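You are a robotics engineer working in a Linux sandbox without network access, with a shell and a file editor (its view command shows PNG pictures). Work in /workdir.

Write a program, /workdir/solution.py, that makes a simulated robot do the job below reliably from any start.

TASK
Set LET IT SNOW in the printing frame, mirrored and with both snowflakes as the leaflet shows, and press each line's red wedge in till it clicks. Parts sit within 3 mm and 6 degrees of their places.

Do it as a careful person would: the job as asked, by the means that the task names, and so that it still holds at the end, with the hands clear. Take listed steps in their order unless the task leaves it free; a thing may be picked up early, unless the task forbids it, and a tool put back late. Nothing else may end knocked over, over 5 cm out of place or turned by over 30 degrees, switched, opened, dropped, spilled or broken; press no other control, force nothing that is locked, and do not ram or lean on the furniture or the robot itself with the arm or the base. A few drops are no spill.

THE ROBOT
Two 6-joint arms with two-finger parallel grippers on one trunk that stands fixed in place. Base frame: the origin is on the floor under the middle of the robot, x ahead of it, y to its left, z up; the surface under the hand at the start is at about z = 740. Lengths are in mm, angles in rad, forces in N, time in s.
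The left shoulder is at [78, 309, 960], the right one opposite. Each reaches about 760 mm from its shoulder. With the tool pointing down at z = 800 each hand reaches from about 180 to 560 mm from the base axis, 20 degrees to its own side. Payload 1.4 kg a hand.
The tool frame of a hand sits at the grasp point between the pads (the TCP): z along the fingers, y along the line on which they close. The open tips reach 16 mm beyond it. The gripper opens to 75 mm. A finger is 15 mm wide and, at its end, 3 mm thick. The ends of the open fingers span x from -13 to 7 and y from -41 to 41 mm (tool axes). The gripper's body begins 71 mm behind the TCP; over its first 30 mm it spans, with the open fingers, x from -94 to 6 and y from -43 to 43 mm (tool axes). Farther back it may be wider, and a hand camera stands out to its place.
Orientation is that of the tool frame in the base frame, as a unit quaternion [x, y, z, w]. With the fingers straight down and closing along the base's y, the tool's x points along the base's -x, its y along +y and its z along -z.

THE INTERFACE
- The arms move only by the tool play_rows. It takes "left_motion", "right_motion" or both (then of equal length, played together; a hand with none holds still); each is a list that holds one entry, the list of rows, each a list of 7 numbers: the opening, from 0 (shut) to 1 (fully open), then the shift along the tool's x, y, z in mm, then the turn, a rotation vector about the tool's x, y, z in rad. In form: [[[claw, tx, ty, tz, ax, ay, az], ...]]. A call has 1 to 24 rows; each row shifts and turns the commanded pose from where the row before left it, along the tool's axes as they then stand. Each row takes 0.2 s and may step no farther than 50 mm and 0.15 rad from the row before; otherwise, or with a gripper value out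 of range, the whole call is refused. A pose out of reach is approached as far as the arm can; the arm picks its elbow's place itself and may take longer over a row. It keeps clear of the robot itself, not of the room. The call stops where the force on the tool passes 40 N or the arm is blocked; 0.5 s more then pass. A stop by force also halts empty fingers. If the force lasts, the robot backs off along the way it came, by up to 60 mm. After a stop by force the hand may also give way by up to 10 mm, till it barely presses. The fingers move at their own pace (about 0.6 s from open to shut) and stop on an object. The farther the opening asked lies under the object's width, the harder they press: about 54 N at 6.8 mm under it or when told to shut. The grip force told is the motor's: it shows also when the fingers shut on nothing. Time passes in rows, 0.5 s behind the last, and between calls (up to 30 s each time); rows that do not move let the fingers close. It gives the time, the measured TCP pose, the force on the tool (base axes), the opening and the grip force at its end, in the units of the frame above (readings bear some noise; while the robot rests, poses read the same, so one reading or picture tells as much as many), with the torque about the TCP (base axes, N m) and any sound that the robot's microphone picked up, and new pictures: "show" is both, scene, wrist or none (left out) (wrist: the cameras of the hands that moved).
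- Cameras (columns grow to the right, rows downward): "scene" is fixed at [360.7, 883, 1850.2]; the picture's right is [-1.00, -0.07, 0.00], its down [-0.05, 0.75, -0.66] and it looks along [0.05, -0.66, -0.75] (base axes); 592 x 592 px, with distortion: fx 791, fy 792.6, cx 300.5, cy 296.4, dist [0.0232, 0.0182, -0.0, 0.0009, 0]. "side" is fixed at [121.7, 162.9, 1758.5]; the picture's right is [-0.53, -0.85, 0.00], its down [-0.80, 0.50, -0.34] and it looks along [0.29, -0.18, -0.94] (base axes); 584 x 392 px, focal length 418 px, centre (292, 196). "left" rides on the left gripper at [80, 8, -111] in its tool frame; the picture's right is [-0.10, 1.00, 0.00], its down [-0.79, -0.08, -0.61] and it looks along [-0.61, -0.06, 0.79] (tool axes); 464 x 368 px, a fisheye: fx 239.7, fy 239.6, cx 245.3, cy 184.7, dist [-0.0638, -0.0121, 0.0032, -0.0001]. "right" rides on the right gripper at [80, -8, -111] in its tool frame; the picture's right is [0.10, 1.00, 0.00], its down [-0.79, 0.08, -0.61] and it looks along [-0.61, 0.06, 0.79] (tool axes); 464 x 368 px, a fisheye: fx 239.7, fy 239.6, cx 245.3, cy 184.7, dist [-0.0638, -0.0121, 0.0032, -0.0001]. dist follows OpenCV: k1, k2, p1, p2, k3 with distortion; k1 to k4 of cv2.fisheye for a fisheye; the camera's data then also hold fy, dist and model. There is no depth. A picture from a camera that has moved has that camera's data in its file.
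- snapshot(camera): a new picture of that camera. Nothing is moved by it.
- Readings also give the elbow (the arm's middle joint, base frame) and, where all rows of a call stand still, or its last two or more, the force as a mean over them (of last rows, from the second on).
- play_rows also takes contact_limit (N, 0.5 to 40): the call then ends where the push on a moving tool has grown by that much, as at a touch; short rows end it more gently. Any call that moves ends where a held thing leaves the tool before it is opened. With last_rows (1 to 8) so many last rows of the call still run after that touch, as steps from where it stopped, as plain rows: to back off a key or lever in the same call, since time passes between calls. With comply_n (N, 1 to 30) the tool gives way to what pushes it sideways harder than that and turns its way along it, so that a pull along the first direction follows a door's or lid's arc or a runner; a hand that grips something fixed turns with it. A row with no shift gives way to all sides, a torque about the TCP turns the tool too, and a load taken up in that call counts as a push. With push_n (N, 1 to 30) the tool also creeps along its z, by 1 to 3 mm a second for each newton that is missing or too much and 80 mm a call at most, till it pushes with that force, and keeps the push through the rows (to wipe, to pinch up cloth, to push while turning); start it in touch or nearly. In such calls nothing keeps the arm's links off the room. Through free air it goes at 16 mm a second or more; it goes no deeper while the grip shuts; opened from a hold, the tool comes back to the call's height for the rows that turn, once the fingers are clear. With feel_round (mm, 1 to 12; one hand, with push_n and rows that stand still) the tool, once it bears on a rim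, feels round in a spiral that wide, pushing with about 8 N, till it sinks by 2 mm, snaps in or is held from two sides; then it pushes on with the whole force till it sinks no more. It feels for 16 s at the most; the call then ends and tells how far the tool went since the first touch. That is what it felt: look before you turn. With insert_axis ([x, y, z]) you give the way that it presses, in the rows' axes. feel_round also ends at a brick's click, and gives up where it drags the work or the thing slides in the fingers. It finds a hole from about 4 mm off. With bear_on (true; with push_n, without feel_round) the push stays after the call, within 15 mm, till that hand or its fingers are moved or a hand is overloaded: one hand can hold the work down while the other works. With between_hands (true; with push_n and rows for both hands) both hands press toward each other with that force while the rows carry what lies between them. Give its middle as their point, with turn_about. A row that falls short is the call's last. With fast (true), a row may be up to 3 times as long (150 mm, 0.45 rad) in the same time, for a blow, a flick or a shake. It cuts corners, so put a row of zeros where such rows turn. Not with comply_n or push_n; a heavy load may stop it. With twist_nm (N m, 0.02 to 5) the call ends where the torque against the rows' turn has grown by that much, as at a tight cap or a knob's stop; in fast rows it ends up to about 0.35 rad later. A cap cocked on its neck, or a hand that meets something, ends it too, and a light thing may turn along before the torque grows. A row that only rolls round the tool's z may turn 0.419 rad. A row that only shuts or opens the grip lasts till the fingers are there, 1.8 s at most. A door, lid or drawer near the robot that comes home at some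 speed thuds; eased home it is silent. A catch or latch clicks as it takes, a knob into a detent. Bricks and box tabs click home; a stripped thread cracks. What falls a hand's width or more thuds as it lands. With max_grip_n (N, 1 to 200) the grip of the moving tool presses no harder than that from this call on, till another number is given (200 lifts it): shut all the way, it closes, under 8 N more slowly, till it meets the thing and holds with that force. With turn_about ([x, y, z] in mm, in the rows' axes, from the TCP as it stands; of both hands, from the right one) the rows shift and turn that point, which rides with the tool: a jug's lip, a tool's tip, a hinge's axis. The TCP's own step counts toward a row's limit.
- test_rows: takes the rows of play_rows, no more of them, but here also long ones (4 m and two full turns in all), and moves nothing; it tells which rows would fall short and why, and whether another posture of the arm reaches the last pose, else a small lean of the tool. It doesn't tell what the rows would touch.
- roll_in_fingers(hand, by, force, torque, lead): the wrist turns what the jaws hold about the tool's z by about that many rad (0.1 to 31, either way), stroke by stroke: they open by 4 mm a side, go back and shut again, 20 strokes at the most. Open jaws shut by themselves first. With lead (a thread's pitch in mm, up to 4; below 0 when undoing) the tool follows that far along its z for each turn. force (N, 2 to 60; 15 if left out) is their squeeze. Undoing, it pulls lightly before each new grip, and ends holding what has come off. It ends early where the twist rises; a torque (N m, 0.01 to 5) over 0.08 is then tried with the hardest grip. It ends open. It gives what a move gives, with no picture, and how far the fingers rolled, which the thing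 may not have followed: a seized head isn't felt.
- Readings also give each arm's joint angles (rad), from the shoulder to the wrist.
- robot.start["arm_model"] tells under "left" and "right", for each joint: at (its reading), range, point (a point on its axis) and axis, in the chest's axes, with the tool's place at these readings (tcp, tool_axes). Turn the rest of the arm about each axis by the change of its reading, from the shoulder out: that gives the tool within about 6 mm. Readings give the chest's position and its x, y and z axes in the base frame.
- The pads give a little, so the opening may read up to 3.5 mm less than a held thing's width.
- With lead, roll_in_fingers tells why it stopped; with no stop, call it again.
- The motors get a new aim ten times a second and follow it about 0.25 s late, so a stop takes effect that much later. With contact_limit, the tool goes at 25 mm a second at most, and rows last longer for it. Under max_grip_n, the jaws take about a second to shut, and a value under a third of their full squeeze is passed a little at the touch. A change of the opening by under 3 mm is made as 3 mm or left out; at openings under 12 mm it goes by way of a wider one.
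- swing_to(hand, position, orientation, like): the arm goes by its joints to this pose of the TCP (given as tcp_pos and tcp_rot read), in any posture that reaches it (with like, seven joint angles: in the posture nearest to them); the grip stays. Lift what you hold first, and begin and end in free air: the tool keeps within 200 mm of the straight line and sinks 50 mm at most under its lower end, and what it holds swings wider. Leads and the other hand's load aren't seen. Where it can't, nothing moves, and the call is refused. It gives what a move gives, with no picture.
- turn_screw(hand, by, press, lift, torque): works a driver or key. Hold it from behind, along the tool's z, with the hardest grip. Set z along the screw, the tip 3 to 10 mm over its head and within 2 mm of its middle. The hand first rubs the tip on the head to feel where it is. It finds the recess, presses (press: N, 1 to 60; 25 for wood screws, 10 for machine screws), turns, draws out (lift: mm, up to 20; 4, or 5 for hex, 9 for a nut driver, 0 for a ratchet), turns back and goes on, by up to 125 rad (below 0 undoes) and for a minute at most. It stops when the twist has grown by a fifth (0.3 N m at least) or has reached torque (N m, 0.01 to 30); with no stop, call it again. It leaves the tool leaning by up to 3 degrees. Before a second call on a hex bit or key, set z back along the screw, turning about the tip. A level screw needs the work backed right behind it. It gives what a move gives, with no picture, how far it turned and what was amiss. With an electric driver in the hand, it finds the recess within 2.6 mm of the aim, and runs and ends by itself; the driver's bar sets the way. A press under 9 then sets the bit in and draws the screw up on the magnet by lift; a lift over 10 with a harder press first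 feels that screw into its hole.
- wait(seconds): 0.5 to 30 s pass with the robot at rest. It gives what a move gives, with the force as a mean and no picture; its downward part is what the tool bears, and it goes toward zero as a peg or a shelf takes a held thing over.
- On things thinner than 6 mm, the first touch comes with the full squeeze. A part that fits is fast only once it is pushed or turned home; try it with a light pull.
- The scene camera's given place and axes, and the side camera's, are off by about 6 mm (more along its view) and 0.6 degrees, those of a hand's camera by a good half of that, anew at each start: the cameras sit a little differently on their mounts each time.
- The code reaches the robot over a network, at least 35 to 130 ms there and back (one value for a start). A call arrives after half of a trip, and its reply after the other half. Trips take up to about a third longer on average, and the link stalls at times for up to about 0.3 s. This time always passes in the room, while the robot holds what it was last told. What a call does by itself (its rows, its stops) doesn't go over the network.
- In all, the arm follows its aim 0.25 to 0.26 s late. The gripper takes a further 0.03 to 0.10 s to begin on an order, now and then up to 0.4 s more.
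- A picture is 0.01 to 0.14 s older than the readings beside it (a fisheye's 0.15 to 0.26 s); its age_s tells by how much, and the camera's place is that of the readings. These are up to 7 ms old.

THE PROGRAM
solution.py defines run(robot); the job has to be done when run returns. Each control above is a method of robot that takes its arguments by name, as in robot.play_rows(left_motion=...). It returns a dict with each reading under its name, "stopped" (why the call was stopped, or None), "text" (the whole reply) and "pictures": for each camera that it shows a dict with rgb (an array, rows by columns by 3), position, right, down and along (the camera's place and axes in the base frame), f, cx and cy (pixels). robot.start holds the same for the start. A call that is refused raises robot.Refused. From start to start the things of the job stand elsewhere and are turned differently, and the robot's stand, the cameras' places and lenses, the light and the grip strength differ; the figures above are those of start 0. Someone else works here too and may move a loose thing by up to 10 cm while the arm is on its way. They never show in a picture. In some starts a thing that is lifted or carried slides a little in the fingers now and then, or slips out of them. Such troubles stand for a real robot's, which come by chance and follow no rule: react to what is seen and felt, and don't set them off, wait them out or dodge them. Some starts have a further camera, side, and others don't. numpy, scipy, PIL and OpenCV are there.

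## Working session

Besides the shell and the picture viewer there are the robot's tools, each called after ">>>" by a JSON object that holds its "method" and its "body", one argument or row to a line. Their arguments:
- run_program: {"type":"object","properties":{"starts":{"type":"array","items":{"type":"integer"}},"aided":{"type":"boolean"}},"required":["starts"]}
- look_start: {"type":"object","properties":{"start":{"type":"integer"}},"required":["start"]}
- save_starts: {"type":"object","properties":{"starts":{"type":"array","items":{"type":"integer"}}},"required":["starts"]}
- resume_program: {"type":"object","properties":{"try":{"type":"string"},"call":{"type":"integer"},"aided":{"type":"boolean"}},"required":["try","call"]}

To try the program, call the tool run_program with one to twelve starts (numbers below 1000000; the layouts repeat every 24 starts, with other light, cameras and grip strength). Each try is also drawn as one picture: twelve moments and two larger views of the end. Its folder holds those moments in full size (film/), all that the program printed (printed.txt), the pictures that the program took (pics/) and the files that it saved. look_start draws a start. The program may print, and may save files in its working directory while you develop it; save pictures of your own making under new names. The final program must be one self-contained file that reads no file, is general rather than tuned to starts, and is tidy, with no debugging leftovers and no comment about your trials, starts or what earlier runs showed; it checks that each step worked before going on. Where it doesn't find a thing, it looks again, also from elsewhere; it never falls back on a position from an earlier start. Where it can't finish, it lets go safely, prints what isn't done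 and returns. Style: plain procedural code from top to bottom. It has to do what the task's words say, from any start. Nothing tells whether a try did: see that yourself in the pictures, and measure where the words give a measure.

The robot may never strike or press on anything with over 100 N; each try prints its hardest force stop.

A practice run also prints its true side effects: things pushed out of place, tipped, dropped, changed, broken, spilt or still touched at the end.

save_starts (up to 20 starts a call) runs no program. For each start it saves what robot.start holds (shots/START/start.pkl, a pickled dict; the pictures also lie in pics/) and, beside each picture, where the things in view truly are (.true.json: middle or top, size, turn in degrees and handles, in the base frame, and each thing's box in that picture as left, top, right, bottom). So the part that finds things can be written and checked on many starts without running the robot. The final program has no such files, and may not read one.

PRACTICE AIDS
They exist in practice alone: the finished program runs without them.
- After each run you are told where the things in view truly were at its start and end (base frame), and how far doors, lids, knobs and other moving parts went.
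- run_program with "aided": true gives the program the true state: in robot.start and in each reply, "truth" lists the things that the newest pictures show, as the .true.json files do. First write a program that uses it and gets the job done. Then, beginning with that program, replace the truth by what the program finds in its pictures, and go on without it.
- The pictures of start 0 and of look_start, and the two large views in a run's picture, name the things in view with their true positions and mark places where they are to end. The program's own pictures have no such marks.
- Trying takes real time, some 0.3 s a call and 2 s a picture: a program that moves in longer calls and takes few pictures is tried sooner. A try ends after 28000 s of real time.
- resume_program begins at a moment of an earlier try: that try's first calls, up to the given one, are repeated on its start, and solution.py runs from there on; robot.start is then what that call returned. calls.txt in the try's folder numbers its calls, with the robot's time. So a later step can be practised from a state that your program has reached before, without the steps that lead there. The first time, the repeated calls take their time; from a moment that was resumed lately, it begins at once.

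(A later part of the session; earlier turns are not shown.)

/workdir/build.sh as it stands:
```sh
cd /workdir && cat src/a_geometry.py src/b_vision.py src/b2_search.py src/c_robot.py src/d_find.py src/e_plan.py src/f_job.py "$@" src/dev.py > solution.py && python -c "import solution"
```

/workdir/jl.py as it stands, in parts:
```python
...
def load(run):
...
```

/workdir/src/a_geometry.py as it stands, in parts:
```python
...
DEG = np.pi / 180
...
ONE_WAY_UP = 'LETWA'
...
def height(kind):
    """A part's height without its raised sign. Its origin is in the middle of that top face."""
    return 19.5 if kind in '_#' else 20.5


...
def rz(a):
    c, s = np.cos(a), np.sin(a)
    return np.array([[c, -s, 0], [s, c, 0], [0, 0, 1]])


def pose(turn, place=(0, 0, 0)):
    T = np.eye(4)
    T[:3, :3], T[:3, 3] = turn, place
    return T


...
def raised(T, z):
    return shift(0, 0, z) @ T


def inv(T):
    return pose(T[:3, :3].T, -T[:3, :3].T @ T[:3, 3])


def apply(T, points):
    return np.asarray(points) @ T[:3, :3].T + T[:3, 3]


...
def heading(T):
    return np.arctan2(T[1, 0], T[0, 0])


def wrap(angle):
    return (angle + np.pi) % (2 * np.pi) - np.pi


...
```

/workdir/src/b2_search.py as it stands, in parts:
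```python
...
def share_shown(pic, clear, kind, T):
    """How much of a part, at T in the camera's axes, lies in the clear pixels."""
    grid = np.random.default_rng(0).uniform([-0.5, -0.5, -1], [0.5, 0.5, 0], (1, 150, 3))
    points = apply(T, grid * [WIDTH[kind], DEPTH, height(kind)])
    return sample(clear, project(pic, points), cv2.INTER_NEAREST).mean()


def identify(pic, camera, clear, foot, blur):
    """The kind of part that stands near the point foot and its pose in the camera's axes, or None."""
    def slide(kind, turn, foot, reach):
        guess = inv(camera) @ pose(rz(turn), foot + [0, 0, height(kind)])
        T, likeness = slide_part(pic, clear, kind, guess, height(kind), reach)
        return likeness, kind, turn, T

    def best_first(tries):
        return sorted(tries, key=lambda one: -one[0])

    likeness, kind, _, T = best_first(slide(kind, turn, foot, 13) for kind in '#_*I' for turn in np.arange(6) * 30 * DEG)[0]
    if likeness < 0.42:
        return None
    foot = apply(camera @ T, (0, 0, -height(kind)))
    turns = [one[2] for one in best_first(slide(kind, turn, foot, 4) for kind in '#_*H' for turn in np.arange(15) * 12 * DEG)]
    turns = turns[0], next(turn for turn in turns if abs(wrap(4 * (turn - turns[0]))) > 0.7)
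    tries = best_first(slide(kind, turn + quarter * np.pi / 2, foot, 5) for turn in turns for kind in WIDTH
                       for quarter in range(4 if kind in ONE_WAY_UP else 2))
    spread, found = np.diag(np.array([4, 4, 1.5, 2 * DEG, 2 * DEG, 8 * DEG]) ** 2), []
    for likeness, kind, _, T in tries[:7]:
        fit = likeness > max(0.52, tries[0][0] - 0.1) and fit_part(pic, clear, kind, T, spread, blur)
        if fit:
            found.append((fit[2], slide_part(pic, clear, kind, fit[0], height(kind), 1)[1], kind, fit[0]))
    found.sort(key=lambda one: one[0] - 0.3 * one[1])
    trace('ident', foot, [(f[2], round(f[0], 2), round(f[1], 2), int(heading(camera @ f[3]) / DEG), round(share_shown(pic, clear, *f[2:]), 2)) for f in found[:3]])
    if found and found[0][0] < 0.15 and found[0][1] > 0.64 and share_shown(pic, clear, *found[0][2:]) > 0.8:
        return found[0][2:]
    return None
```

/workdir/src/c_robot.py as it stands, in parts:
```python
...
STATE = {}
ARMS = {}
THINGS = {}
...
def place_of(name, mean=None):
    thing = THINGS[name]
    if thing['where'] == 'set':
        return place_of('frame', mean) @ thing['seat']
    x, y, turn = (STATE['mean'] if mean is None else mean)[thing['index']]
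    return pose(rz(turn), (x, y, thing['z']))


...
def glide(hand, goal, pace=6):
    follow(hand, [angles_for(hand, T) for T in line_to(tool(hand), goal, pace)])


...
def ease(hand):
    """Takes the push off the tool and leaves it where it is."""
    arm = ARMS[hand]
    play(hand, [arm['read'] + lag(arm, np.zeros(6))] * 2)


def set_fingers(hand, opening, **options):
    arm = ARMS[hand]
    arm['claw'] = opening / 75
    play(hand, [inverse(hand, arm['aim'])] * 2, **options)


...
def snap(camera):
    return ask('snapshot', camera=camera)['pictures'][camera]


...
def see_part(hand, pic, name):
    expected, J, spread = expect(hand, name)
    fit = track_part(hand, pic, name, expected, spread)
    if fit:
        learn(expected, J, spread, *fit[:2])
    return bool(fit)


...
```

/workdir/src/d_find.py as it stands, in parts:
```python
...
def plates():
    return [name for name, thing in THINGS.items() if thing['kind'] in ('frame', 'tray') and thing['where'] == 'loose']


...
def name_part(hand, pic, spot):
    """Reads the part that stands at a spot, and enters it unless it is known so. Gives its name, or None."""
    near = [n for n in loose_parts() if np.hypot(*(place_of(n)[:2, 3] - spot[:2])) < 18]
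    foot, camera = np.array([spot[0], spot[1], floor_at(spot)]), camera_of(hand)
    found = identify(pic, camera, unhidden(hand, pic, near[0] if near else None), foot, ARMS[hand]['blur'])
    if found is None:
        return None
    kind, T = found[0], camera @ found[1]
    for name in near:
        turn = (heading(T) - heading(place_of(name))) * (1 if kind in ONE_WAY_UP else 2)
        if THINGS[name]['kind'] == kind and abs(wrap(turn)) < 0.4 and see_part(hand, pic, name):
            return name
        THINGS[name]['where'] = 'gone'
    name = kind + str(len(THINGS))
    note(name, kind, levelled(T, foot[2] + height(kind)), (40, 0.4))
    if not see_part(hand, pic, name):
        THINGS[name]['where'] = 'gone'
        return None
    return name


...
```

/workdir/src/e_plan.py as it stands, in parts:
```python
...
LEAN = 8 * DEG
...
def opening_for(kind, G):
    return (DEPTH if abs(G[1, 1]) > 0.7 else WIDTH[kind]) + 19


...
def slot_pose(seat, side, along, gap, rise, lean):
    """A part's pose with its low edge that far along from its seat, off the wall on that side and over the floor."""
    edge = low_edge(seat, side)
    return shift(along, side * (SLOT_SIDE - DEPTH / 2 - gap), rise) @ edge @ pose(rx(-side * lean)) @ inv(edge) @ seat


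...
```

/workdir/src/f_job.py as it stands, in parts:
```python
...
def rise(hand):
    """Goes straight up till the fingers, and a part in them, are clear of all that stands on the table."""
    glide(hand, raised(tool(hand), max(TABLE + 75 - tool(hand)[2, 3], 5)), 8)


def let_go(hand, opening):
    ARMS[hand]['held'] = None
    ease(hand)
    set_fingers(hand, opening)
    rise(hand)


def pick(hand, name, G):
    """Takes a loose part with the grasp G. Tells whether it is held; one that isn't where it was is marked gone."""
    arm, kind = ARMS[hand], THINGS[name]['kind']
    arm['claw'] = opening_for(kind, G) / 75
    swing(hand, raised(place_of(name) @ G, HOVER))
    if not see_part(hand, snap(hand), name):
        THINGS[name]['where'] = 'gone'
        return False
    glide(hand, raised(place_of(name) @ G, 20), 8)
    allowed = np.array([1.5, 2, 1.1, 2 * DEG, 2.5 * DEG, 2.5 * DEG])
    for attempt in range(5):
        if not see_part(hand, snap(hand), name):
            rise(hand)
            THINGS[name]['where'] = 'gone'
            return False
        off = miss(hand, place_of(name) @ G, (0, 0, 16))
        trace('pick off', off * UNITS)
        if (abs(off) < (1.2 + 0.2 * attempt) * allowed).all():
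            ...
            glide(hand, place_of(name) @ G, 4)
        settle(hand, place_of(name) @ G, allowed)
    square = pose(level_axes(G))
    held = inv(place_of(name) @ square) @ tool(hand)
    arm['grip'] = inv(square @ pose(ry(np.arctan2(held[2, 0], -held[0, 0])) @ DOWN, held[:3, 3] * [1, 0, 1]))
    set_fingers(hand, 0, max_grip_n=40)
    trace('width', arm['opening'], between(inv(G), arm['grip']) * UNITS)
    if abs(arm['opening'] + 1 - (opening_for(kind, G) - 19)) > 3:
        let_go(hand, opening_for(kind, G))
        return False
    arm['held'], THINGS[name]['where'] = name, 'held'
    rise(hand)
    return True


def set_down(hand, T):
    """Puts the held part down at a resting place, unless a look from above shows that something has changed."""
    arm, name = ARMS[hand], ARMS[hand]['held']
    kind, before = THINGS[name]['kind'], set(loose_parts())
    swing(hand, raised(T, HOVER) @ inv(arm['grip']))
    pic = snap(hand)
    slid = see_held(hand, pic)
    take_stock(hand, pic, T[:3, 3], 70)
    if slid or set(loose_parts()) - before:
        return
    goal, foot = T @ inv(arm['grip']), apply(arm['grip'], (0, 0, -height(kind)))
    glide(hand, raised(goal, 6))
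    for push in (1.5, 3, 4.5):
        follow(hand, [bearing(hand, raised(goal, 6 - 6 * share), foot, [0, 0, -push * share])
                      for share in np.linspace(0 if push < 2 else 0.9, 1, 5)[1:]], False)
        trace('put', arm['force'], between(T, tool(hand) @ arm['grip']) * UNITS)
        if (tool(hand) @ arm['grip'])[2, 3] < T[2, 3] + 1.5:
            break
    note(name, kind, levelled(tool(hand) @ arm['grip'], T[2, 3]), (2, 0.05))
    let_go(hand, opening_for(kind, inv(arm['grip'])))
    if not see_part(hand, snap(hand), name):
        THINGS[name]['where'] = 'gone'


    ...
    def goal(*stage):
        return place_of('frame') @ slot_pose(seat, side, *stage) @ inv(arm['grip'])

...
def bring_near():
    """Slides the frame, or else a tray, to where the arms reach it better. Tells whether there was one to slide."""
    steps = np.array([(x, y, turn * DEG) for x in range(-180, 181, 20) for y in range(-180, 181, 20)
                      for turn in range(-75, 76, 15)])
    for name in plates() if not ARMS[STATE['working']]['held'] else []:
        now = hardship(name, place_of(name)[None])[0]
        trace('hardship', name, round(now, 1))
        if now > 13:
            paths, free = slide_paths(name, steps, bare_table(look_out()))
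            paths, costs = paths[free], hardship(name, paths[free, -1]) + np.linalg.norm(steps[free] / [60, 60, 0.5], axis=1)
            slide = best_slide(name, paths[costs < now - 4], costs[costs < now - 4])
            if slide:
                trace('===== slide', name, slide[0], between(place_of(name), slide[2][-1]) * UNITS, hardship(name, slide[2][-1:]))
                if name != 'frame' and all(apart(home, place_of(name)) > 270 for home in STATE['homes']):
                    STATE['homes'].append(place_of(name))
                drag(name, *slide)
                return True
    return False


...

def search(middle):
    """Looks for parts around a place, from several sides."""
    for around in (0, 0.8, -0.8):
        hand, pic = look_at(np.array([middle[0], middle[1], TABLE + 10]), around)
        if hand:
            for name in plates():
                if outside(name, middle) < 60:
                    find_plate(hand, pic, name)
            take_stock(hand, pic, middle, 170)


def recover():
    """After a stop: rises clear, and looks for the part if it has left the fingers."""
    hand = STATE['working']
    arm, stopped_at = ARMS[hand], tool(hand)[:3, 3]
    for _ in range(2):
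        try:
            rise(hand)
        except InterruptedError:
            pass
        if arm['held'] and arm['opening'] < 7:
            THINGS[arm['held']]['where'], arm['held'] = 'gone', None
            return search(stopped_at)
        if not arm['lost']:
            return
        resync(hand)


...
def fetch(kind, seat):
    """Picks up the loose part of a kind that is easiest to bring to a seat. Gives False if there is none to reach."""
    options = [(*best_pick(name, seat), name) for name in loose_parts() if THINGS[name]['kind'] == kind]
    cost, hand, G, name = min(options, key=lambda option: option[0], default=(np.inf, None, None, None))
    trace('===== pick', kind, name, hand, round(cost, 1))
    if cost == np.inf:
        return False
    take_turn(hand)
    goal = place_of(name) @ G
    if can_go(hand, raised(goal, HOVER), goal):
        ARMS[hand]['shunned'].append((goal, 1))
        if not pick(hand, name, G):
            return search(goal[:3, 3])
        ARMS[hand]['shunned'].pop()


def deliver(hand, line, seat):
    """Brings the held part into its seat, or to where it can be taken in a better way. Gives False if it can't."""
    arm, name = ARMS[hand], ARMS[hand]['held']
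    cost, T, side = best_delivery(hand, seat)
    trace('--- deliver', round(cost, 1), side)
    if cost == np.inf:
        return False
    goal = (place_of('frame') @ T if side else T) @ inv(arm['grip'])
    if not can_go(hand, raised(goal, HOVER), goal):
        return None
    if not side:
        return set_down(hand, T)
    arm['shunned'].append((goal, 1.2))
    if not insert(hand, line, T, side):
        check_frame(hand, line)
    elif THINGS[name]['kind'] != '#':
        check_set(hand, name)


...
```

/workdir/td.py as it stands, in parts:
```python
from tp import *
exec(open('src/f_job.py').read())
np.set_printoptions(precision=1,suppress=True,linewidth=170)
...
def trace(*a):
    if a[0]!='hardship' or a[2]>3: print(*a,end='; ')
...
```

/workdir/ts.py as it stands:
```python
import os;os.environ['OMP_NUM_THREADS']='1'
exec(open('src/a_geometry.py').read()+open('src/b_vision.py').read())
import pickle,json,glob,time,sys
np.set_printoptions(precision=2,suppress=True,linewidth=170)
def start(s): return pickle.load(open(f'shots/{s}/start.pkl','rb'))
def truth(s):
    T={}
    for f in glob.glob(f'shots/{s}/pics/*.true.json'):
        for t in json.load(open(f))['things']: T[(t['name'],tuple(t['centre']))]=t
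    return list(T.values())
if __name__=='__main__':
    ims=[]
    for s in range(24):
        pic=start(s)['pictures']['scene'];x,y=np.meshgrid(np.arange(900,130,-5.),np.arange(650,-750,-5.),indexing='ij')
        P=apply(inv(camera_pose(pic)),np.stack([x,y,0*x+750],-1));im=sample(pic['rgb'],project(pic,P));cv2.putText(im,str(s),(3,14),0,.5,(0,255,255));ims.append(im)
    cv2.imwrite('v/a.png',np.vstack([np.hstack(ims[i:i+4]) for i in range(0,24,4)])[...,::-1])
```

```bash
cd /workdir; python - <<'E'
def sub(path, a, b):
    s=open(path).read(); assert s.count(a)==1, (path, a, s.count(a)); open(path,'w').write(s.replace(a,b))
f='src/f_job.py'
sub(f, "    for name in plates() if not ARMS[STATE['working']]['held'] else []:\n", "    if any(arm['held'] for arm in ARMS.values()):\n        return False\n    for name in plates():\n")
sub(f, """    ease(hand)
    set_fingers(hand, opening)
    rise(hand)""", """    try:
        ease(hand)
    finally:
        set_fingers(hand, opening)
    rise(hand)""")
sub(f, "    arm['shunned'].append((goal, 1.2))\n", "    arm['shunned'].append((place_of('frame') @ slot_pose(T, side, 0, 4.5, 12, LEAN) @ inv(arm['grip']), 1.5))\n")
E
bash build.sh; python td.py 4 11 13 22 0 8
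```

```text
4: hardship tray 1 85.1; ===== slide tray 1 right [-108.6  132.     0.     0.     0.    15. ] [1.4]; tilt 26; 3s
11: hardship tray 1 43.4; ===== slide tray 1 right [-80.4  18.5   0.    0.    0.    0. ] [1.1]; tilt 0; 3s
13: hardship tray 1 84.7; ===== slide tray 1 right [-42.4  67.8   0.    0.    0.  -45. ] [2.]; tilt 19; 2s
22: hardship frame 134.9; ===== slide frame left [-170.1  -16.2    0.     0.     0.     0. ] [0.9]; tilt 34; 2s
0: hardship frame 9.4; 0s
8: hardship frame 9.9; 0s
```

>>> {"method": "run_program", "body": {
  "starts": [13]
}}

```text
start 13: the program ran to its end; ended at 1026 s after 629 calls; force stops 0; side effects: none; picture: runs/015_start13/film.png
truly, at the start (base frame, mm): printing frame middle [403.0, -232.0, 748.0], turned -172.0 degrees; letter l block middle [320.0, -433.0, 756.0], turned -146.0 degrees; letter e block middle [680.0, -158.0, 756.0], turned 58.0 degrees; letter t block middle [191.0, -448.0, 756.0], turned -143.0 degrees; blank space block middle [597.0, -173.0, 754.0], turned -119.0 degrees; letter i block middle [764.0, -142.0, 756.0], turned -28.0 degrees; letter t block middle [236.0, -415.0, 756.0], turned -141.0 degrees; snowflake block middle [652.0, -206.0, 756.0], turned -122.0 degrees; letter s block middle [313.0, -518.0, 756.0], turned 34.0 degrees; letter n block middle [709.0, -110.0, 756.0], turned -124.0 degrees; letter o block middle [281.0, -381.0, 756.0], turned -145.0 degrees; letter w block middle [735.0, -190.0, 756.0], turned -30.0 degrees; snowflake block middle [274.0, -466.0, 756.0], turned -141.0 degrees; locking wedge middle [267.0, -551.0, 754.0], turned -144.0 degrees; locking wedge middle [625.0, -125.0, 754.0], turned -121.0 degrees; shallow type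 tray middle [274.0, -466.0, 744.0], turned -144.0 degrees
truly, at the end (base frame, mm): printing frame middle [403.0, -232.0, 748.0], turned -172.0 degrees; letter l block middle [359.0, -262.0, 758.0], turned -172.0 degrees; letter e block middle [376.0, -260.0, 758.0], turned -172.0 degrees; letter t block middle [436.0, -252.0, 758.0], turned -172.0 degrees; blank space block middle [408.0, -256.0, 756.0], turned -172.0 degrees; letter i block middle [421.0, -254.0, 758.0], turned 8.0 degrees; letter t block middle [393.0, -258.0, 758.0], turned -172.0 degrees; snowflake block middle [444.0, -203.0, 758.0], turned -173.0 degrees; letter s block middle [359.0, -214.0, 758.0], turned 8.0 degrees; letter n block middle [378.0, -211.0, 758.0], turned -172.0 degrees; letter o block middle [397.0, -208.0, 758.0], turned -173.0 degrees; letter w block middle [420.0, -206.0, 758.0], turned -173.0 degrees; snowflake block middle [340.0, -216.0, 758.0], turned -172.0 degrees; locking wedge middle [454.0, -250.0, 756.0], turned -172.0 degrees; locking wedge middle [463.0, -200.0, 756.0], turned -173.0 degrees; shallow type tray middle [274.0, -466.0, 744.0], turned -144.0 degrees
calls 629 cpu 145 {'snapshot': 150, 'swing_to': 0, 'test_rows': 50, 'play_rows': 550}
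```

```bash
cd /workdir; cat > sm.sh <<'E'
d=$(ls -d runs/0* | tail -${1:-1} | head -1); echo $d
grep -E "=====|--- deliver [0-9.inf]* 0|RETRY|STOP|REPLY|SLID|UNSEEN|Trace|Error|pinch|dragged|slide cost|hardship" $d/trace.txt | sed -e 's/===== //' -e 's/  */ /g' -e "s/REPLY None//" | cut -c1-120 | head -${2:-70} | tr '\n' ';'
E
bash sm.sh
```

```text
runs/015_start13
[56] hardship frame 0.0;[56] hardship tray 1 84.8;[73] slide cost tray 1 5.6;[73] slide tray 1 right [-24.5 78.74 0. 0. 0. -45. ] [2.1];[81] pinch [-4. -0.7 2.7] [ 5.36 -4. 2.03 -0.62 -0.96 0.01];[85] dragged 3.1 [-0.3 0.5 0.1] [-0.63 -1.66 0.63 -0.43 0.1 -0.01];[97] hardship frame 0.0;[97] hardship tray 1 2.1;[97] hardship tray 2 0.1;[97] pick L L14 right 0.0;[113] pick L L20 right 3.0;[122] --- deliver 3.0 0;[131] pick L L20 right 0.0;[155] pick E E5 right 4.3;[165] --- deliver 3.1 0;[168] --- deliver 3.0 0;[177] pick E E5 right 0.0;[203] pick T T11 right 0.5;[229] pick _ _2 right 1.5;[255] pick I I9 right 5.6;[267] --- deliver 3.3 0;[276] pick I I9 right 0.2;[302] pick T T13 right 3.4;[303]  ["right hand would fall short: row 4, 5, 6 (row 4: the arm would meet the robot's body; short by 25.0 mm and 0.20;[303] pick T T13 right 3.4;[304]  ["right hand would fall short: row 4, 5, 6 (row 4: the arm would meet the robot's body; short by 28.0 mm and 0.24;[304] pick T T13 right 3.6;[305]  ["right hand would fall short: row 4, 5, 6 (row 4: the arm would meet the robot's body; short by 20.0 mm and 0.17;[305] pick T T13 right 4.1;[306]  ["right hand would fall short: row 4, 5, 6 (row 4: the arm would meet the robot's body; short by 13.0 mm and 0.10;[306] pick T T13 right 4.4;[311]  ["right hand out of reach, approached as far as the arm can: row 3 (row 3: the arm would meet the robot's body; s;[311] STOP out of reach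;[314] pick T T13 right 5.1;[324] --- deliver 3.1 0;[333] pick T T13 right 0.0;[358] pick # #17 right 0.0;[380]  ['heard: snap'];[384] pick * *15 right 0.0;[410] pick S S18 right 0.0;[434] pick N N8 right 5.5;[462] pick O O12 right 0.0;[487] pick W W7 right 4.4;[499] --- deliver 3.1 0;[508] pick W W7 right 0.0;[533] pick * *4 right 1.2;[558] pick # #3 right 3.2;[581]  ['heard: snap'];[585] back tray 1 [ 80.54 -17.92 0.8 ];[603] slide cost tray 1 1.5;[611] pinch [-1.4 -1.3 3.5] [ 6.56 0.8 1.41 0.05 -1.25 -0.15];[615] dragged 3.1 [ 1.7 -0.7 -0.6] [ 1.24 1.8 -0.87 0.31 -0.06 -0.37];[627] back tray 1 [ 1.73 -3.47 0. ];
```

View /workdir/runs/015_start13/film.png

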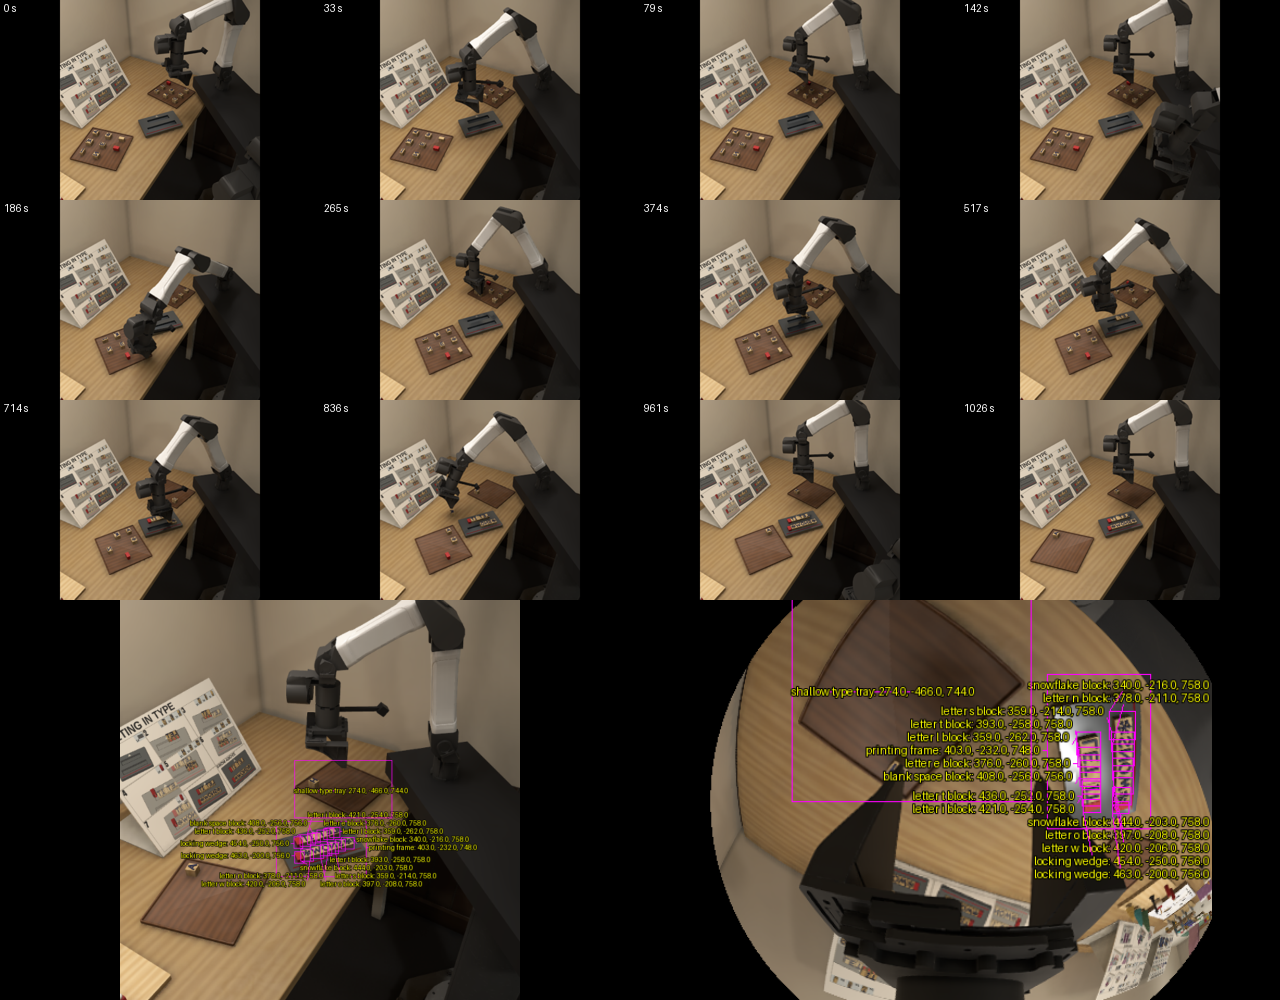

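```bash
cd /workdir; d=runs/015_start13; awk -F'[][]' '$2>=97 && $2<=113' $d/trace.txt | cut -c1-150 | head -30; awk -F'[][]' '$2>=162 && $2<=170' $d/trace.txt | cut -c1-170;  awk -F'[][]' '$2>=306 && $2<=315' $d/trace.txt | cut -c1-270
```

```text
[97] find tray 1 [(0.83)] ((0.9), ([ 0.05,  3.27,  2.54, -0.09,  0.38, -0.25]))
[97] plate tray 1 ((0.83), (0.9), ([ 0.05,  3.27,  2.54, -0.09,  0.38, -0.24]))
[97] part _2 0.72 (0.01, (1.1), ([ 1.28, -0.69, -0.34, -0.08, -1.8 , -0.01]))
[97] part #3 0.84 (0.01, (2.3), ([ 2.  , -0.96, -1.95, -0.33,  0.39, -0.76]))
[97] part *4 0.84 (0.04, (1.2), ([ 0.52, -0.81, -0.43, -0.48, -0.49,  0.28]))
[97] part E5 0.82 (0.02, (2.2), ([-0.46,  0.48,  0.51, -0.09, -1.01,  0.74]))
[97] part A6 0.83 (0.05, (5.0), ([ 0.94, -1.99,  1.53, -1.18,  0.65,  1.07]))
[97] part W7 0.81 (0.06, (0.6), ([ 0.93,  0.84, -0.92,  0.4 , -0.17,  0.29]))
[97] part N8 0.78 (0.06, (2.4), ([-2.47,  0.86, -1.87, -0.57,  1.19,  0.53]))
[97] part I9 0.7 (0.09, (0.7), ([-1.23, -1.05, -1.  , -0.2 ,  0.79, -0.11]))
[97] ident [ 518.53 -106.07  748.42] [('E', 0.03, 0.56, 152, (0.59)), ('S', 0.04, 0.56, 165, (0.37)), ('S', 0.03, 0.54, 155, (0.58))]
[97] ident [ 660.35 -219.38  743.09] []
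[97] ident [ 478.17 -171.5   741.35] [('I', 0.06, 0.58, 97, (1.0)), ('E', 0.08, 0.56, 97, (1.0)), ('H', 0.07, 0.55, 97, (1.0))]
[97] hardship frame 0.0
[97] hardship tray 1 2.1
[97] hardship tray 2 0.1
[97] ===== pick L L14 right 0.0
[101] part L14 0.8 (0.04, (0.6), ([-0.27,  0.72,  0.78,  1.19,  0.66, -0.22]))
[103] part L14 0.29 None
[107] find tray 2 [(0.92)] ((1.4), ([-1.57,  3.08,  1.26, -0.02, -0.31,  0.92]))
[107] plate tray 2 ((0.92), (1.4), ([-1.67,  3.08,  1.22,  0.  , -0.39,  0.88]))
[107] part T11 0.81 (0.02, (1.9), ([-0.65, -0.22,  2.41, -1.49, -1.34, -0.37]))
[107] part O12 0.81 (0.02, (1.2), ([-0.3 ,  0.24,  1.39,  0.71,  0.5 ,  0.51]))
[107] part *15 0.73 (0.07, (0.3), ([0.21, 0.09, 0.45, 0.32, 0.4 , 0.15]))
[107] part H16 0.7 (0.04, (3.3), ([ 0.77, -2.68, -4.05, -3.22, -0.01, -0.04]))
[107] part #17 0.87 (0.01, (3.2), ([-0.6 , -1.05, -1.33, -2.02,  2.16, -0.45]))
[107] part S18 0.73 (0.02, (5.9), ([-0.01,  0.15, -0.  ,  1.7 ,  3.99,  0.56]))
[107] ident [ 324.5  -300.52  744.11] [('E', 0.05, 0.61, -84, (1.0)), ('E', 0.05, 0.61, 95, (1.0)), ('N', 0.06, 0.6, 96, (1.0))]
[107] ident [ 338.07 -461.52  746.75] [('L', 0.02, 0.72, -140, (0.99)), ('L', 0.02, 0.72, -140, (0.99)), ('E', 0.09, 0.65, -141, (0.99))]
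[107] part L20 0.71 (0.02, (0.2), ([-0.2 ,  0.42,  1.08,  0.42, -0.58,  0.13]))
[163] part E5 0.75 (0.04, (0.3), ([ 0.62, -0.38, -0.28, -0.19, -0.36, -0.13]))
[163] pick off [ 0.57  0.74 -0.55  0.12  0.26 -0.02]
[164] width 22.8 [ 0.59  0.   -0.54  0.    0.26  0.  ]
[165] --- deliver 3.1 0
[168] part E5 0.89 (0.01, (0.7), ([ 0.94, -0.02, -0.49, -0.  ,  0.02, -0.39]))
[168] ident [ 495.64 -295.62  746.51] [('N', 0.03, 0.75, 87, (1.0)), ('E', 0.04, 0.75, 178, (1.0)), ('N', 0.04, 0.74, 99, (1.0))]
[168] part N21 0.74 (0.03, (23.6), ([12.13,  0.68, -1.26, -7.56, -6.13, -0.83]))
[168] --- deliver 3.0 0
[306] REPLY None ["right hand would fall short: row 4, 5, 6 (row 4: the arm would meet the robot's body; short by 13.0 mm and 0.105 rad; no clear posture reaches the last pose from here; it does with the tool turned b
[306] ===== pick T T13 right 4.4
[310] part T13 0.79 (0.04, (1.9), ([ 1.99,  0.6 ,  3.39,  0.27,  0.13, -0.01]))
[311] REPLY None ["right hand out of reach, approached as far as the arm can: row 3 (row 3: the arm would meet the robot's body; short by 7.0 mm and 0.0 rad)"]
[311] STOP out of reach
[314] ===== pick T T13 right 5.1
```

```bash
cd /workdir; python ov.py 015_start13 1.6 2 168 107
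```

```text
(no output)
```

View /workdir/v/a.png

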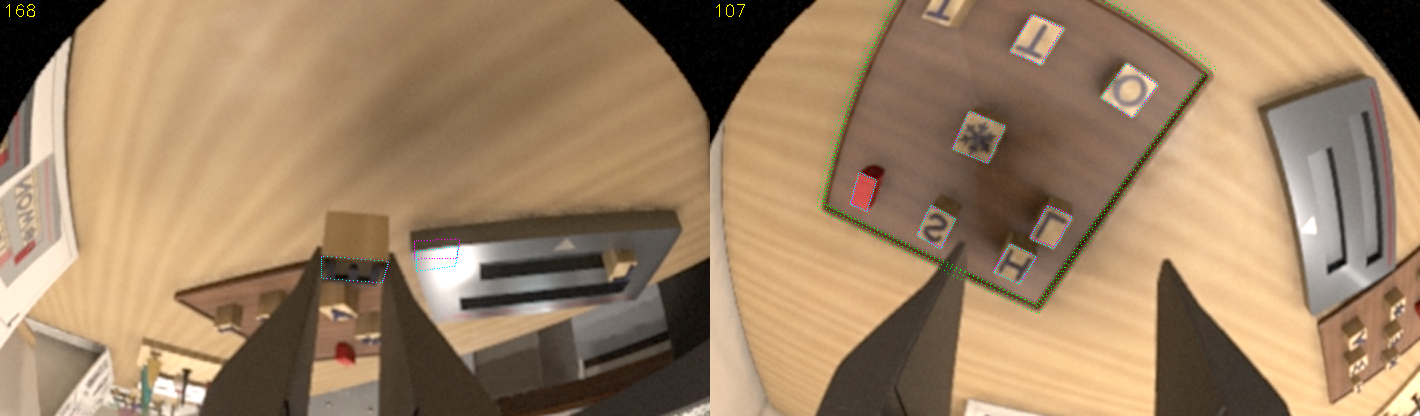

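```bash
cd /workdir; cat > ti3.py <<'E'
from ts import *
exec(open('src/b2_search.py').read())
def trace(*a): TR.append(a)
res=[]
for run in sys.argv[1:]:
    st,L,C=pickle.load(open(f'runs/{run}/log.pkl','rb'))
    C=[c for c in C if c['what']=='loose' and c['fit'] and c['fit'][2]<.25]
    for c in C[::3]:
        T=c['fit'][0];clear=np.unpackbits(c['clear'])[:368*464].reshape(368,464);TR=[]
        cam=inv(c['guess']);foot=apply(cam@T,(0,0,0))*[1,1,0]-[0,0,height(c['kind'])]
        cam=pose(rz(0.37))@cam;foot=rz(0.37)@foot
        f=identify(c['pic'],cam,clear,foot+[2,-2,0],c['blur'])
        d=np.linalg.norm(T[:3,3]);el=np.arcsin(inv(T)[2,3]/d)/DEG
        res.append((run,c['n'],c['kind'],d,el,f is not None,TR[0][2] if TR else []))
pickle.dump(res,open(f'v/ti3_{sys.argv[1]}.pkl','wb'))
E
sed -i 's/for f in found\[:3\]\])/for f in found[:7]])/' src/b2_search.py
(python ti3.py 014_start0 013_start2 & python ti3.py 015_start13 012_start4 012_start12; wait); python - <<'E'
import pickle,glob
R=sum([pickle.load(open(f,'rb')) for f in glob.glob('/workdir/v/ti3_*.pkl')],[])
print(len(R),sum(r[5] for r in R))
for r in sorted(R,key=lambda r:r[4]):
    F=r[6];o=[f for f in F if f[0]!=F[0][0] or (f[0] in 'LETWA' and abs((f[3]-F[0][3]+180)%360-180)>30)] if F else []
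    wrong=F and (F[0][0]!=r[2] or abs(((F[0][3]-21)*(1 if r[2] in 'LETWA' else 2)+180)%360-180)>25)
    close=o and o[0][1]<1.5*F[0][1]+.005
    if (r[5] and (wrong or close)) or not r[5]: print(r[0][:3],r[1],r[2],int(r[3]),int(r[4]),'ok' if r[5] else 'no','WRONG' if wrong else '',str([f[:3] for f in F[:1]+o[:1]]).replace(' ',''),end=' | ')
E
```

```text
170 162
012 35 # 267 18 no  [] | 015 76 I 299 25 ok WRONG [('E',0.13,0.68),('*',0.15,0.67)] | 015 94 N 254 33 ok  [('N',0.07,0.8),('H',0.1,0.79)] | 015 168 N 220 35 ok  [('N',0.04,0.73),('H',0.04,0.73)] | 014 156 _ 178 44 no  [('_',0.03,0.61),('L',0.11,0.55)] | 013 462 L 242 45 ok  [('L',0.06,0.66),('E',0.08,0.6)] | 012 39 H 256 54 no  [('H',0.02,0.78),('N',0.09,0.75)] | 012 45 L 238 59 no WRONG [('I',0.04,0.52),('E',0.06,0.53)] | 013 356 N 154 60 no WRONG [('A',0.42,0.55)] | 013 428 W 176 64 no WRONG [('A',0.28,0.63),('N',0.3,0.55)] | 015 322 T 136 70 no  [] | 013 35 L 213 70 no WRONG [('I',0.14,0.59),('E',0.14,0.61)] | 012 39 _ 230 72 ok WRONG [('*',0.03,0.75),('A',0.15,0.62)] | 
```

```bash
cd /workdir; python - <<'E'
def sub(path, a, b):
    s=open(path).read(); assert s.count(a)==1, (path, a, s.count(a)); open(path,'w').write(s.replace(a,b))
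f='src/b2_search.py'
sub(f, """    if found and found[0][0] < 0.15 and found[0][1] > 0.64 and share_shown(pic, clear, *found[0][2:]) > 0.8:
        return found[0][2:]
    return None
""", """    if not found:
        return None
    error, likeness, kind, T = found[0]
    rival = min((one[0] for one in found if one[2] != kind or not turned_alike(kind, T, one[3])), default=1)
    if error < min(0.15, 0.8 * rival - 0.004) and likeness > 0.64 and share_shown(pic, clear, kind, T) > 0.8:
        return kind, T
    return None
""")
sub(f, "def identify(", '''def turned_alike(kind, A, B):
    return abs(wrap(heading(inv(A) @ B) * (1 if kind in ONE_WAY_UP else 2))) < 0.6


def identify(''')
f='src/d_find.py'
sub(f, """        turn = (heading(T) - heading(place_of(name))) * (1 if kind in ONE_WAY_UP else 2)
        if THINGS[name]['kind'] == kind and abs(wrap(turn)) < 0.4 and see_part(hand, pic, name):
""", """        if THINGS[name]['kind'] == kind and turned_alike(kind, T, place_of(name)) and see_part(hand, pic, name):
""")
f='src/f_job.py'
sub(f, """    if not see_part(hand, snap(hand), name):
        THINGS[name]['where'] = 'gone'
        return False
    glide(hand, raised(place_of(name) @ G, 20), 8)
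""", """    pic = snap(hand)
    read = name_part(hand, pic, place_of(name)[:3, 3])
    if read not in (name, None):
        return False
    if not read and not see_part(hand, pic, name):
        return lose(name)
    glide(hand, raised(place_of(name) @ G, 20), 8)
""")
sub(f, """            rise(hand)
            THINGS[name]['where'] = 'gone'
            return False
""", """            rise(hand)
            return lose(name)
""")
sub(f, """        let_go(hand, opening_for(kind, G))
        return False
""", """        let_go(hand, opening_for(kind, G))
        return lose(name)
""")
sub(f, """    if not see_part(hand, snap(hand), name):
        THINGS[name]['where'] = 'gone'
""", """    if not see_part(hand, snap(hand), name):
        lose(name)
""")
sub(f, """        if not pick(hand, name, G):
            return search(goal[:3, 3])
        ARMS[hand]['shunned'].pop()
""", """        if pick(hand, name, G):
            ARMS[hand]['shunned'].pop()
""")
sub(f, """    THINGS[name]['where'] = 'gone'
    search(place_of('frame')[:3, 3])
""", """    lose(name)
""")
s=open(f).read()
a=s.index('def search(');b=s.index('def recover(');srch=s[a:b];s=s[:a]+s[b:];open(f,'w').write(s)
open('src/d_find.py','a').write('\n\n'+srch+'''def lose(name):
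    """Forgets a part that isn't where it should be, and searches around there."""
    was, THINGS[name]['where'] = place_of(name)[:3, 3], 'gone'
    search(was)
''')
E
sed -i 's/^res=\[\]/res=[]/' ti3.py
(python ti3.py 014_start0 013_start2 & python ti3.py 015_start13 012_start4 012_start12; wait); python - <<'E'
import pickle,glob
R=sum([pickle.load(open(f,'rb')) for f in glob.glob('/workdir/v/ti3_*.pkl')],[])
print(len(R),sum(r[5] for r in R))
for r in sorted(R,key=lambda r:r[4]):
    F=r[6]
    if not r[5]: print(r[0][:3],r[1],r[2],int(r[3]),int(r[4]),str([f[:4] for f in F[:3]]).replace(' ',''),end=' | ')
E
bash build.sh
```

```text
170 159
012 35 # 267 18 [] | 015 76 I 299 25 [('E',0.13,0.68,-168),('*',0.15,0.67,138),('A',0.16,0.66,-122)] | 015 168 N 220 35 [('N',0.04,0.73,33),('H',0.04,0.73,33),('E',0.04,0.73,120)] | 014 156 _ 178 44 [('_',0.03,0.61,21),('_',0.03,0.61,21),('L',0.11,0.55,-159)] | 013 462 L 242 45 [('L',0.06,0.66,21),('E',0.08,0.6,20),('L',0.07,0.57,108)] | 012 39 H 256 54 [('H',0.02,0.78,20),('H',0.02,0.78,20),('N',0.09,0.75,20)] | 012 45 L 238 59 [('I',0.04,0.52,41),('E',0.06,0.53,47),('N',0.06,0.52,43)] | 013 356 N 154 60 [('A',0.42,0.55,45),('A',0.42,0.54,44)] | 013 428 W 176 64 [('A',0.28,0.63,-158),('A',0.29,0.63,-157),('N',0.3,0.55,42)] | 015 322 T 136 70 [] | 013 35 L 213 70 [('I',0.14,0.59,112),('E',0.14,0.61,-69),('I',0.14,0.59,112)] | 
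```

>>> {"method": "run_program", "body": {
  "starts": [46,32,29]
}}

```text
start 46: the program ran to its end; ended at 1145 s after 659 calls; force stops 0; side effects: none; picture: runs/016_start46/film.png
truly, at the start (base frame, mm): printing frame middle [646.0, 35.0, 748.0], turned -26.0 degrees; letter l block middle [520.0, -162.0, 756.0], turned -68.0 degrees; letter e block middle [575.0, 288.0, 756.0], turned 90.0 degrees; letter t block middle [509.0, -290.0, 756.0], turned -65.0 degrees; blank space block middle [513.0, 229.0, 754.0], turned -86.0 degrees; letter i block middle [637.0, 346.0, 756.0], turned 5.0 degrees; letter t block middle [486.0, -240.0, 756.0], turned -63.0 degrees; snowflake block middle [577.0, 232.0, 756.0], turned -90.0 degrees; letter s block middle [602.0, -186.0, 756.0], turned 112.0 degrees; letter n block middle [573.0, 344.0, 756.0], turned -91.0 degrees; letter o block middle [462.0, -189.0, 756.0], turned -66.0 degrees; letter w block middle [639.0, 290.0, 756.0], turned 3.0 degrees; snowflake block middle [544.0, -213.0, 756.0], turned -63.0 degrees; locking wedge middle [625.0, -236.0, 754.0], turned -65.0 degrees; locking wedge middle [511.0, 285.0, 754.0], turned -88.0 degrees; snowman hat middle [455.0, 655.0, 746.0], turned -90.0 degrees
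truly, at the end (base frame, mm): printing frame middle [518.0, 88.0, 748.0], turned -25.0 degrees; letter l block middle [570.0, 90.0, 758.0], turned -25.0 degrees; letter e block middle [555.0, 97.0, 758.0], turned -25.0 degrees; letter t block middle [500.0, 122.0, 758.0], turned -25.0 degrees; blank space block middle [525.0, 111.0, 756.0], turned -25.0 degrees; letter i block middle [514.0, 116.0, 758.0], turned -25.0 degrees; letter t block middle [540.0, 104.0, 758.0], turned -25.0 degrees; snowflake block middle [563.0, 41.0, 758.0], turned -25.0 degrees; letter s block middle [545.0, 50.0, 758.0], turned 155.0 degrees; letter n block middle [528.0, 57.0, 758.0], turned 155.0 degrees; letter o block middle [510.0, 65.0, 758.0], turned -25.0 degrees; letter w block middle [489.0, 75.0, 758.0], turned -25.0 degrees; snowflake block middle [468.0, 85.0, 758.0], turned -25.0 degrees; locking wedge middle [449.0, 93.0, 756.0], turned 155.0 degrees; locking wedge middle [484.0, 130.0, 756.0], turned 155.0 degrees; shallow type tray middle [575.0, 288.0, 744.0], turned -88.0 degrees
calls 659 cpu 145 {'test_rows': 34, 'snapshot': 145, 'play_rows': 623}

start 32: the program ran to its end; ended at 1088 s after 588 calls; force stops 0; side effects: none; picture: runs/016_start32/film.png
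truly, at the start (base frame, mm): printing frame middle [553.0, -20.0, 748.0], turned -12.0 degrees; letter l block middle [588.0, -245.0, 756.0], turned -104.0 degrees; letter e block middle [535.0, 228.0, 756.0], turned 109.0 degrees; letter t block middle [503.0, -342.0, 756.0], turned -101.0 degrees; blank space block middle [495.0, 153.0, 754.0], turned -67.0 degrees; letter i block middle [576.0, 302.0, 756.0], turned 24.0 degrees; letter t block middle [514.0, -287.0, 756.0], turned -99.0 degrees; snowflake block middle [555.0, 175.0, 756.0], turned -71.0 degrees; letter s block middle [639.0, -312.0, 756.0], turned 76.0 degrees; letter n block middle [516.0, 280.0, 756.0], turned -72.0 degrees; letter o block middle [525.0, -232.0, 756.0], turned -103.0 degrees; letter w block middle [595.0, 250.0, 756.0], turned 21.0 degrees; snowflake block middle [577.0, -299.0, 756.0], turned -99.0 degrees; locking wedge middle [628.0, -367.0, 754.0], turned -101.0 degrees; locking wedge middle [476.0, 205.0, 754.0], turned -69.0 degrees; snowman hat middle [455.0, 605.0, 746.0], turned -90.0 degrees
truly, at the end (base frame, mm): printing frame middle [553.0, -20.0, 748.0], turned -12.0 degrees; letter l block middle [605.0, -7.0, 758.0], turned -12.0 degrees; letter e block middle [588.0, -3.0, 758.0], turned -12.0 degrees; letter t block middle [527.0, 10.0, 758.0], turned -12.0 degrees; blank space block middle [556.0, 5.0, 756.0], turned -13.0 degrees; letter i block middle [544.0, 7.0, 758.0], turned -13.0 degrees; letter t block middle [571.0, 1.0, 758.0], turned -12.0 degrees; snowflake block middle [504.0, -33.0, 758.0], turned -12.0 degrees; letter s block middle [588.0, -52.0, 758.0], turned -13.0 degrees; letter n block middle [570.0, -48.0, 758.0], turned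 -13.0 degrees; letter o block middle [550.0, -44.0, 758.0], turned 167.0 degrees; letter w block middle [528.0, -39.0, 758.0], turned -12.0 degrees; snowflake block middle [607.0, -57.0, 758.0], turned 168.0 degrees; locking wedge middle [485.0, -29.0, 756.0], turned 168.0 degrees; locking wedge middle [512.0, 14.0, 756.0], turned -12.0 degrees; snowman hat middle [455.0, 605.0, 746.0], turned -90.0 degrees
calls 588 cpu 184 {'snapshot': 133, 'test_rows': 41, 'play_rows': 582}

start 29: the program ran to its end; ended at 901 s after 518 calls; force stops 0; side effects: none; picture: runs/016_start29/film.png
truly, at the start (base frame, mm): printing frame middle [488.0, 20.0, 748.0], turned 78.0 degrees; letter l block middle [434.0, -153.0, 756.0], turned -91.0 degrees; letter e block middle [487.0, 294.0, 756.0], turned 82.0 degrees; letter t block middle [373.0, -267.0, 756.0], turned -88.0 degrees; blank space block middle [418.0, 246.0, 754.0], turned -94.0 degrees; letter i block middle [557.0, 343.0, 756.0], turned -3.0 degrees; letter t block middle [371.0, -211.0, 756.0], turned -86.0 degrees; snowflake block middle [481.0, 239.0, 756.0], turned -98.0 degrees; letter s block middle [499.0, -206.0, 756.0], turned 89.0 degrees; letter n block middle [493.0, 350.0, 756.0], turned -99.0 degrees; letter o block middle [370.0, -155.0, 756.0], turned -89.0 degrees; letter w block middle [551.0, 287.0, 756.0], turned -5.0 degrees; snowflake block middle [435.0, -209.0, 756.0], turned -86.0 degrees; locking wedge middle [501.0, -262.0, 754.0], turned -88.0 degrees; locking wedge middle [424.0, 301.0, 754.0], turned -96.0 degrees; shallow type tray middle [435.0, -209.0, 744.0], turned -88.0 degrees
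truly, at the end (base frame, mm): printing frame middle [488.0, 20.0, 748.0], turned 78.0 degrees; letter l block middle [475.0, 71.0, 758.0], turned 78.0 degrees; letter e block middle [472.0, 55.0, 758.0], turned 78.0 degrees; letter t block middle [468.0, 38.0, 758.0], turned 78.0 degrees; blank space block middle [465.0, 23.0, 756.0], turned 78.0 degrees; letter i block middle [462.0, 10.0, 758.0], turned -103.0 degrees; letter t block middle [458.0, -6.0, 758.0], turned 78.0 degrees; snowflake block middle [524.0, 74.0, 758.0], turned -102.0 degrees; letter s block middle [520.0, 55.0, 758.0], turned 78.0 degrees; letter n block middle [517.0, 37.0, 758.0], turned 78.0 degrees; letter o block middle [513.0, 18.0, 758.0], turned -102.0 degrees; letter w block middle [507.0, -5.0, 758.0], turned 78.0 degrees; snowflake block middle [502.0, -29.0, 758.0], turned -102.0 degrees; locking wedge middle [455.0, -22.0, 756.0], turned -102.0 degrees; locking wedge middle [498.0, -48.0, 756.0], turned -102.0 degrees; gate post middle [435.0, 535.0, 772.0], turned -90.0 degrees
calls 518 cpu 128 {'snapshot': 118, 'test_rows': 27, 'play_rows': 503}
```

```bash
cd /workdir; for i in 3 2 1; do bash sm.sh $i; echo; done
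```

```text
runs/016_start29
[57] hardship frame 1.5;[57] hardship tray 1 0.0;[57] hardship tray 2 0.0;[57] pick L L16 right 3.3;[67] --- deliver 3.1 0;[79] pick L L16 left 0.3;[106] pick E E8 left 0.0;[130] pick T T13 right 2.2;[157] pick _ _5 left 0.8;[188] pick I I9 left 0.7;[212] pick T T11 right 1.4;[240] pick # #17 right 0.9;[260] RETRY;[277]  ['heard: snap'];[281] pick * *7 left 1.3;[307] pick S S12 right 4.5;[334] pick N N3 left 2.3;[362] pick O O14 left 3.1;[397] pick W W6 left 5.4;[406] --- deliver 5.5 0;[417] pick W W6 right 2.7;[444] pick * *15 right 1.4;[468] pick # #2 left 4.8;[479] --- deliver 4.6 0;[488] pick # #2 right 1.8;[512]  ['heard: snap'];
runs/016_start32
[57] hardship frame 11.4;[57] hardship tray 1 0.6;[57] hardship tray 2 1.1;[57] pick L L14 right 10.0;[68] --- deliver 8.6 0;[77] pick L L14 left 5.9;[108] pick E E6 left 8.5;[119] --- deliver 8.3 0;[129] pick E E6 left 4.8;[155] pick T T11 right 7.4;[167] --- deliver 7.2 0;[176] pick T T11 left 4.5;[207] pick _ _5 left 3.8;[237] pick I I7 left 3.2;[263] pick T T15 right 5.1;[294] pick # #2 left 2.7;[308] pick # #19 left 2.5;[329]  ['heard: snap'];[333] pick * *13 right 9.6;[346] --- deliver 8.6 0;[355] pick * *13 right 5.6;[382] pick S S18 right 9.7;[394] --- deliver 7.9 0;[403] pick S S18 right 4.9;[429] pick N N3 left 5.5;[462] pick O O12 right 3.8;[490] pick W W8 left 3.9;[517] pick * *4 left 2.6;[541] pick # #16 right 6.7;[552] --- deliver 4.7 0;[561] pick # #16 right 1.6;[582]  ['heard: snap'];
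runs/016_start46
[56] hardship frame 95.2;[75] slide cost frame 7.2;[75] slide frame left [-170.31 -13.92 0. 0. 0. 0. ] [0.61];[85] pinch [-1.8 0.2 4.4] [ 7.78 -0.71 2.42 0.17 -1.62 -0.14];[89] dragged 22.9 [ 7.4 -2.9 -8.1] [26.17 1.97 6.55 0.33 -5.51 0.92];[101] hardship frame 1.3;[101] hardship tray 1 0.8;[101] hardship tray 2 0.5;[101] pick L L14 right 5.2;[114] --- deliver 5.0 0;[123] pick L L14 left 2.2;[156] pick E E4 left 2.0;[182] pick T T12 right 4.5;[192] --- deliver 4.3 0;[201] pick T T12 left 1.5;[228] pick _ _5 left 1.1;[253] pick I I8 left 2.7;[277] pick T T18 right 4.0;[294] --- deliver 3.8 0;[304] pick T T18 left 1.0;[333] pick # #2 left 0.8;[358]  ['heard: snap'];[362] pick * *6 left 2.9;[391] pick S S17 right 5.9;[402] --- deliver 4.5 0;[411] pick S S17 left 1.7;[438] pick N N3 left 1.6;[468] pick O O11 right 4.2;[479] --- deliver 4.0 0;[488] pick O O11 left 1.2;[517] pick W W7 left 2.4;[549] pick * *13 right 3.9;[566] --- deliver 3.7 0;[575] pick * *13 left 0.8;[602] pick # #16 right 5.5;[617] --- deliver 4.1 0;[628] pick # #16 left 1.2;[654]  ['heard: snap'];
```

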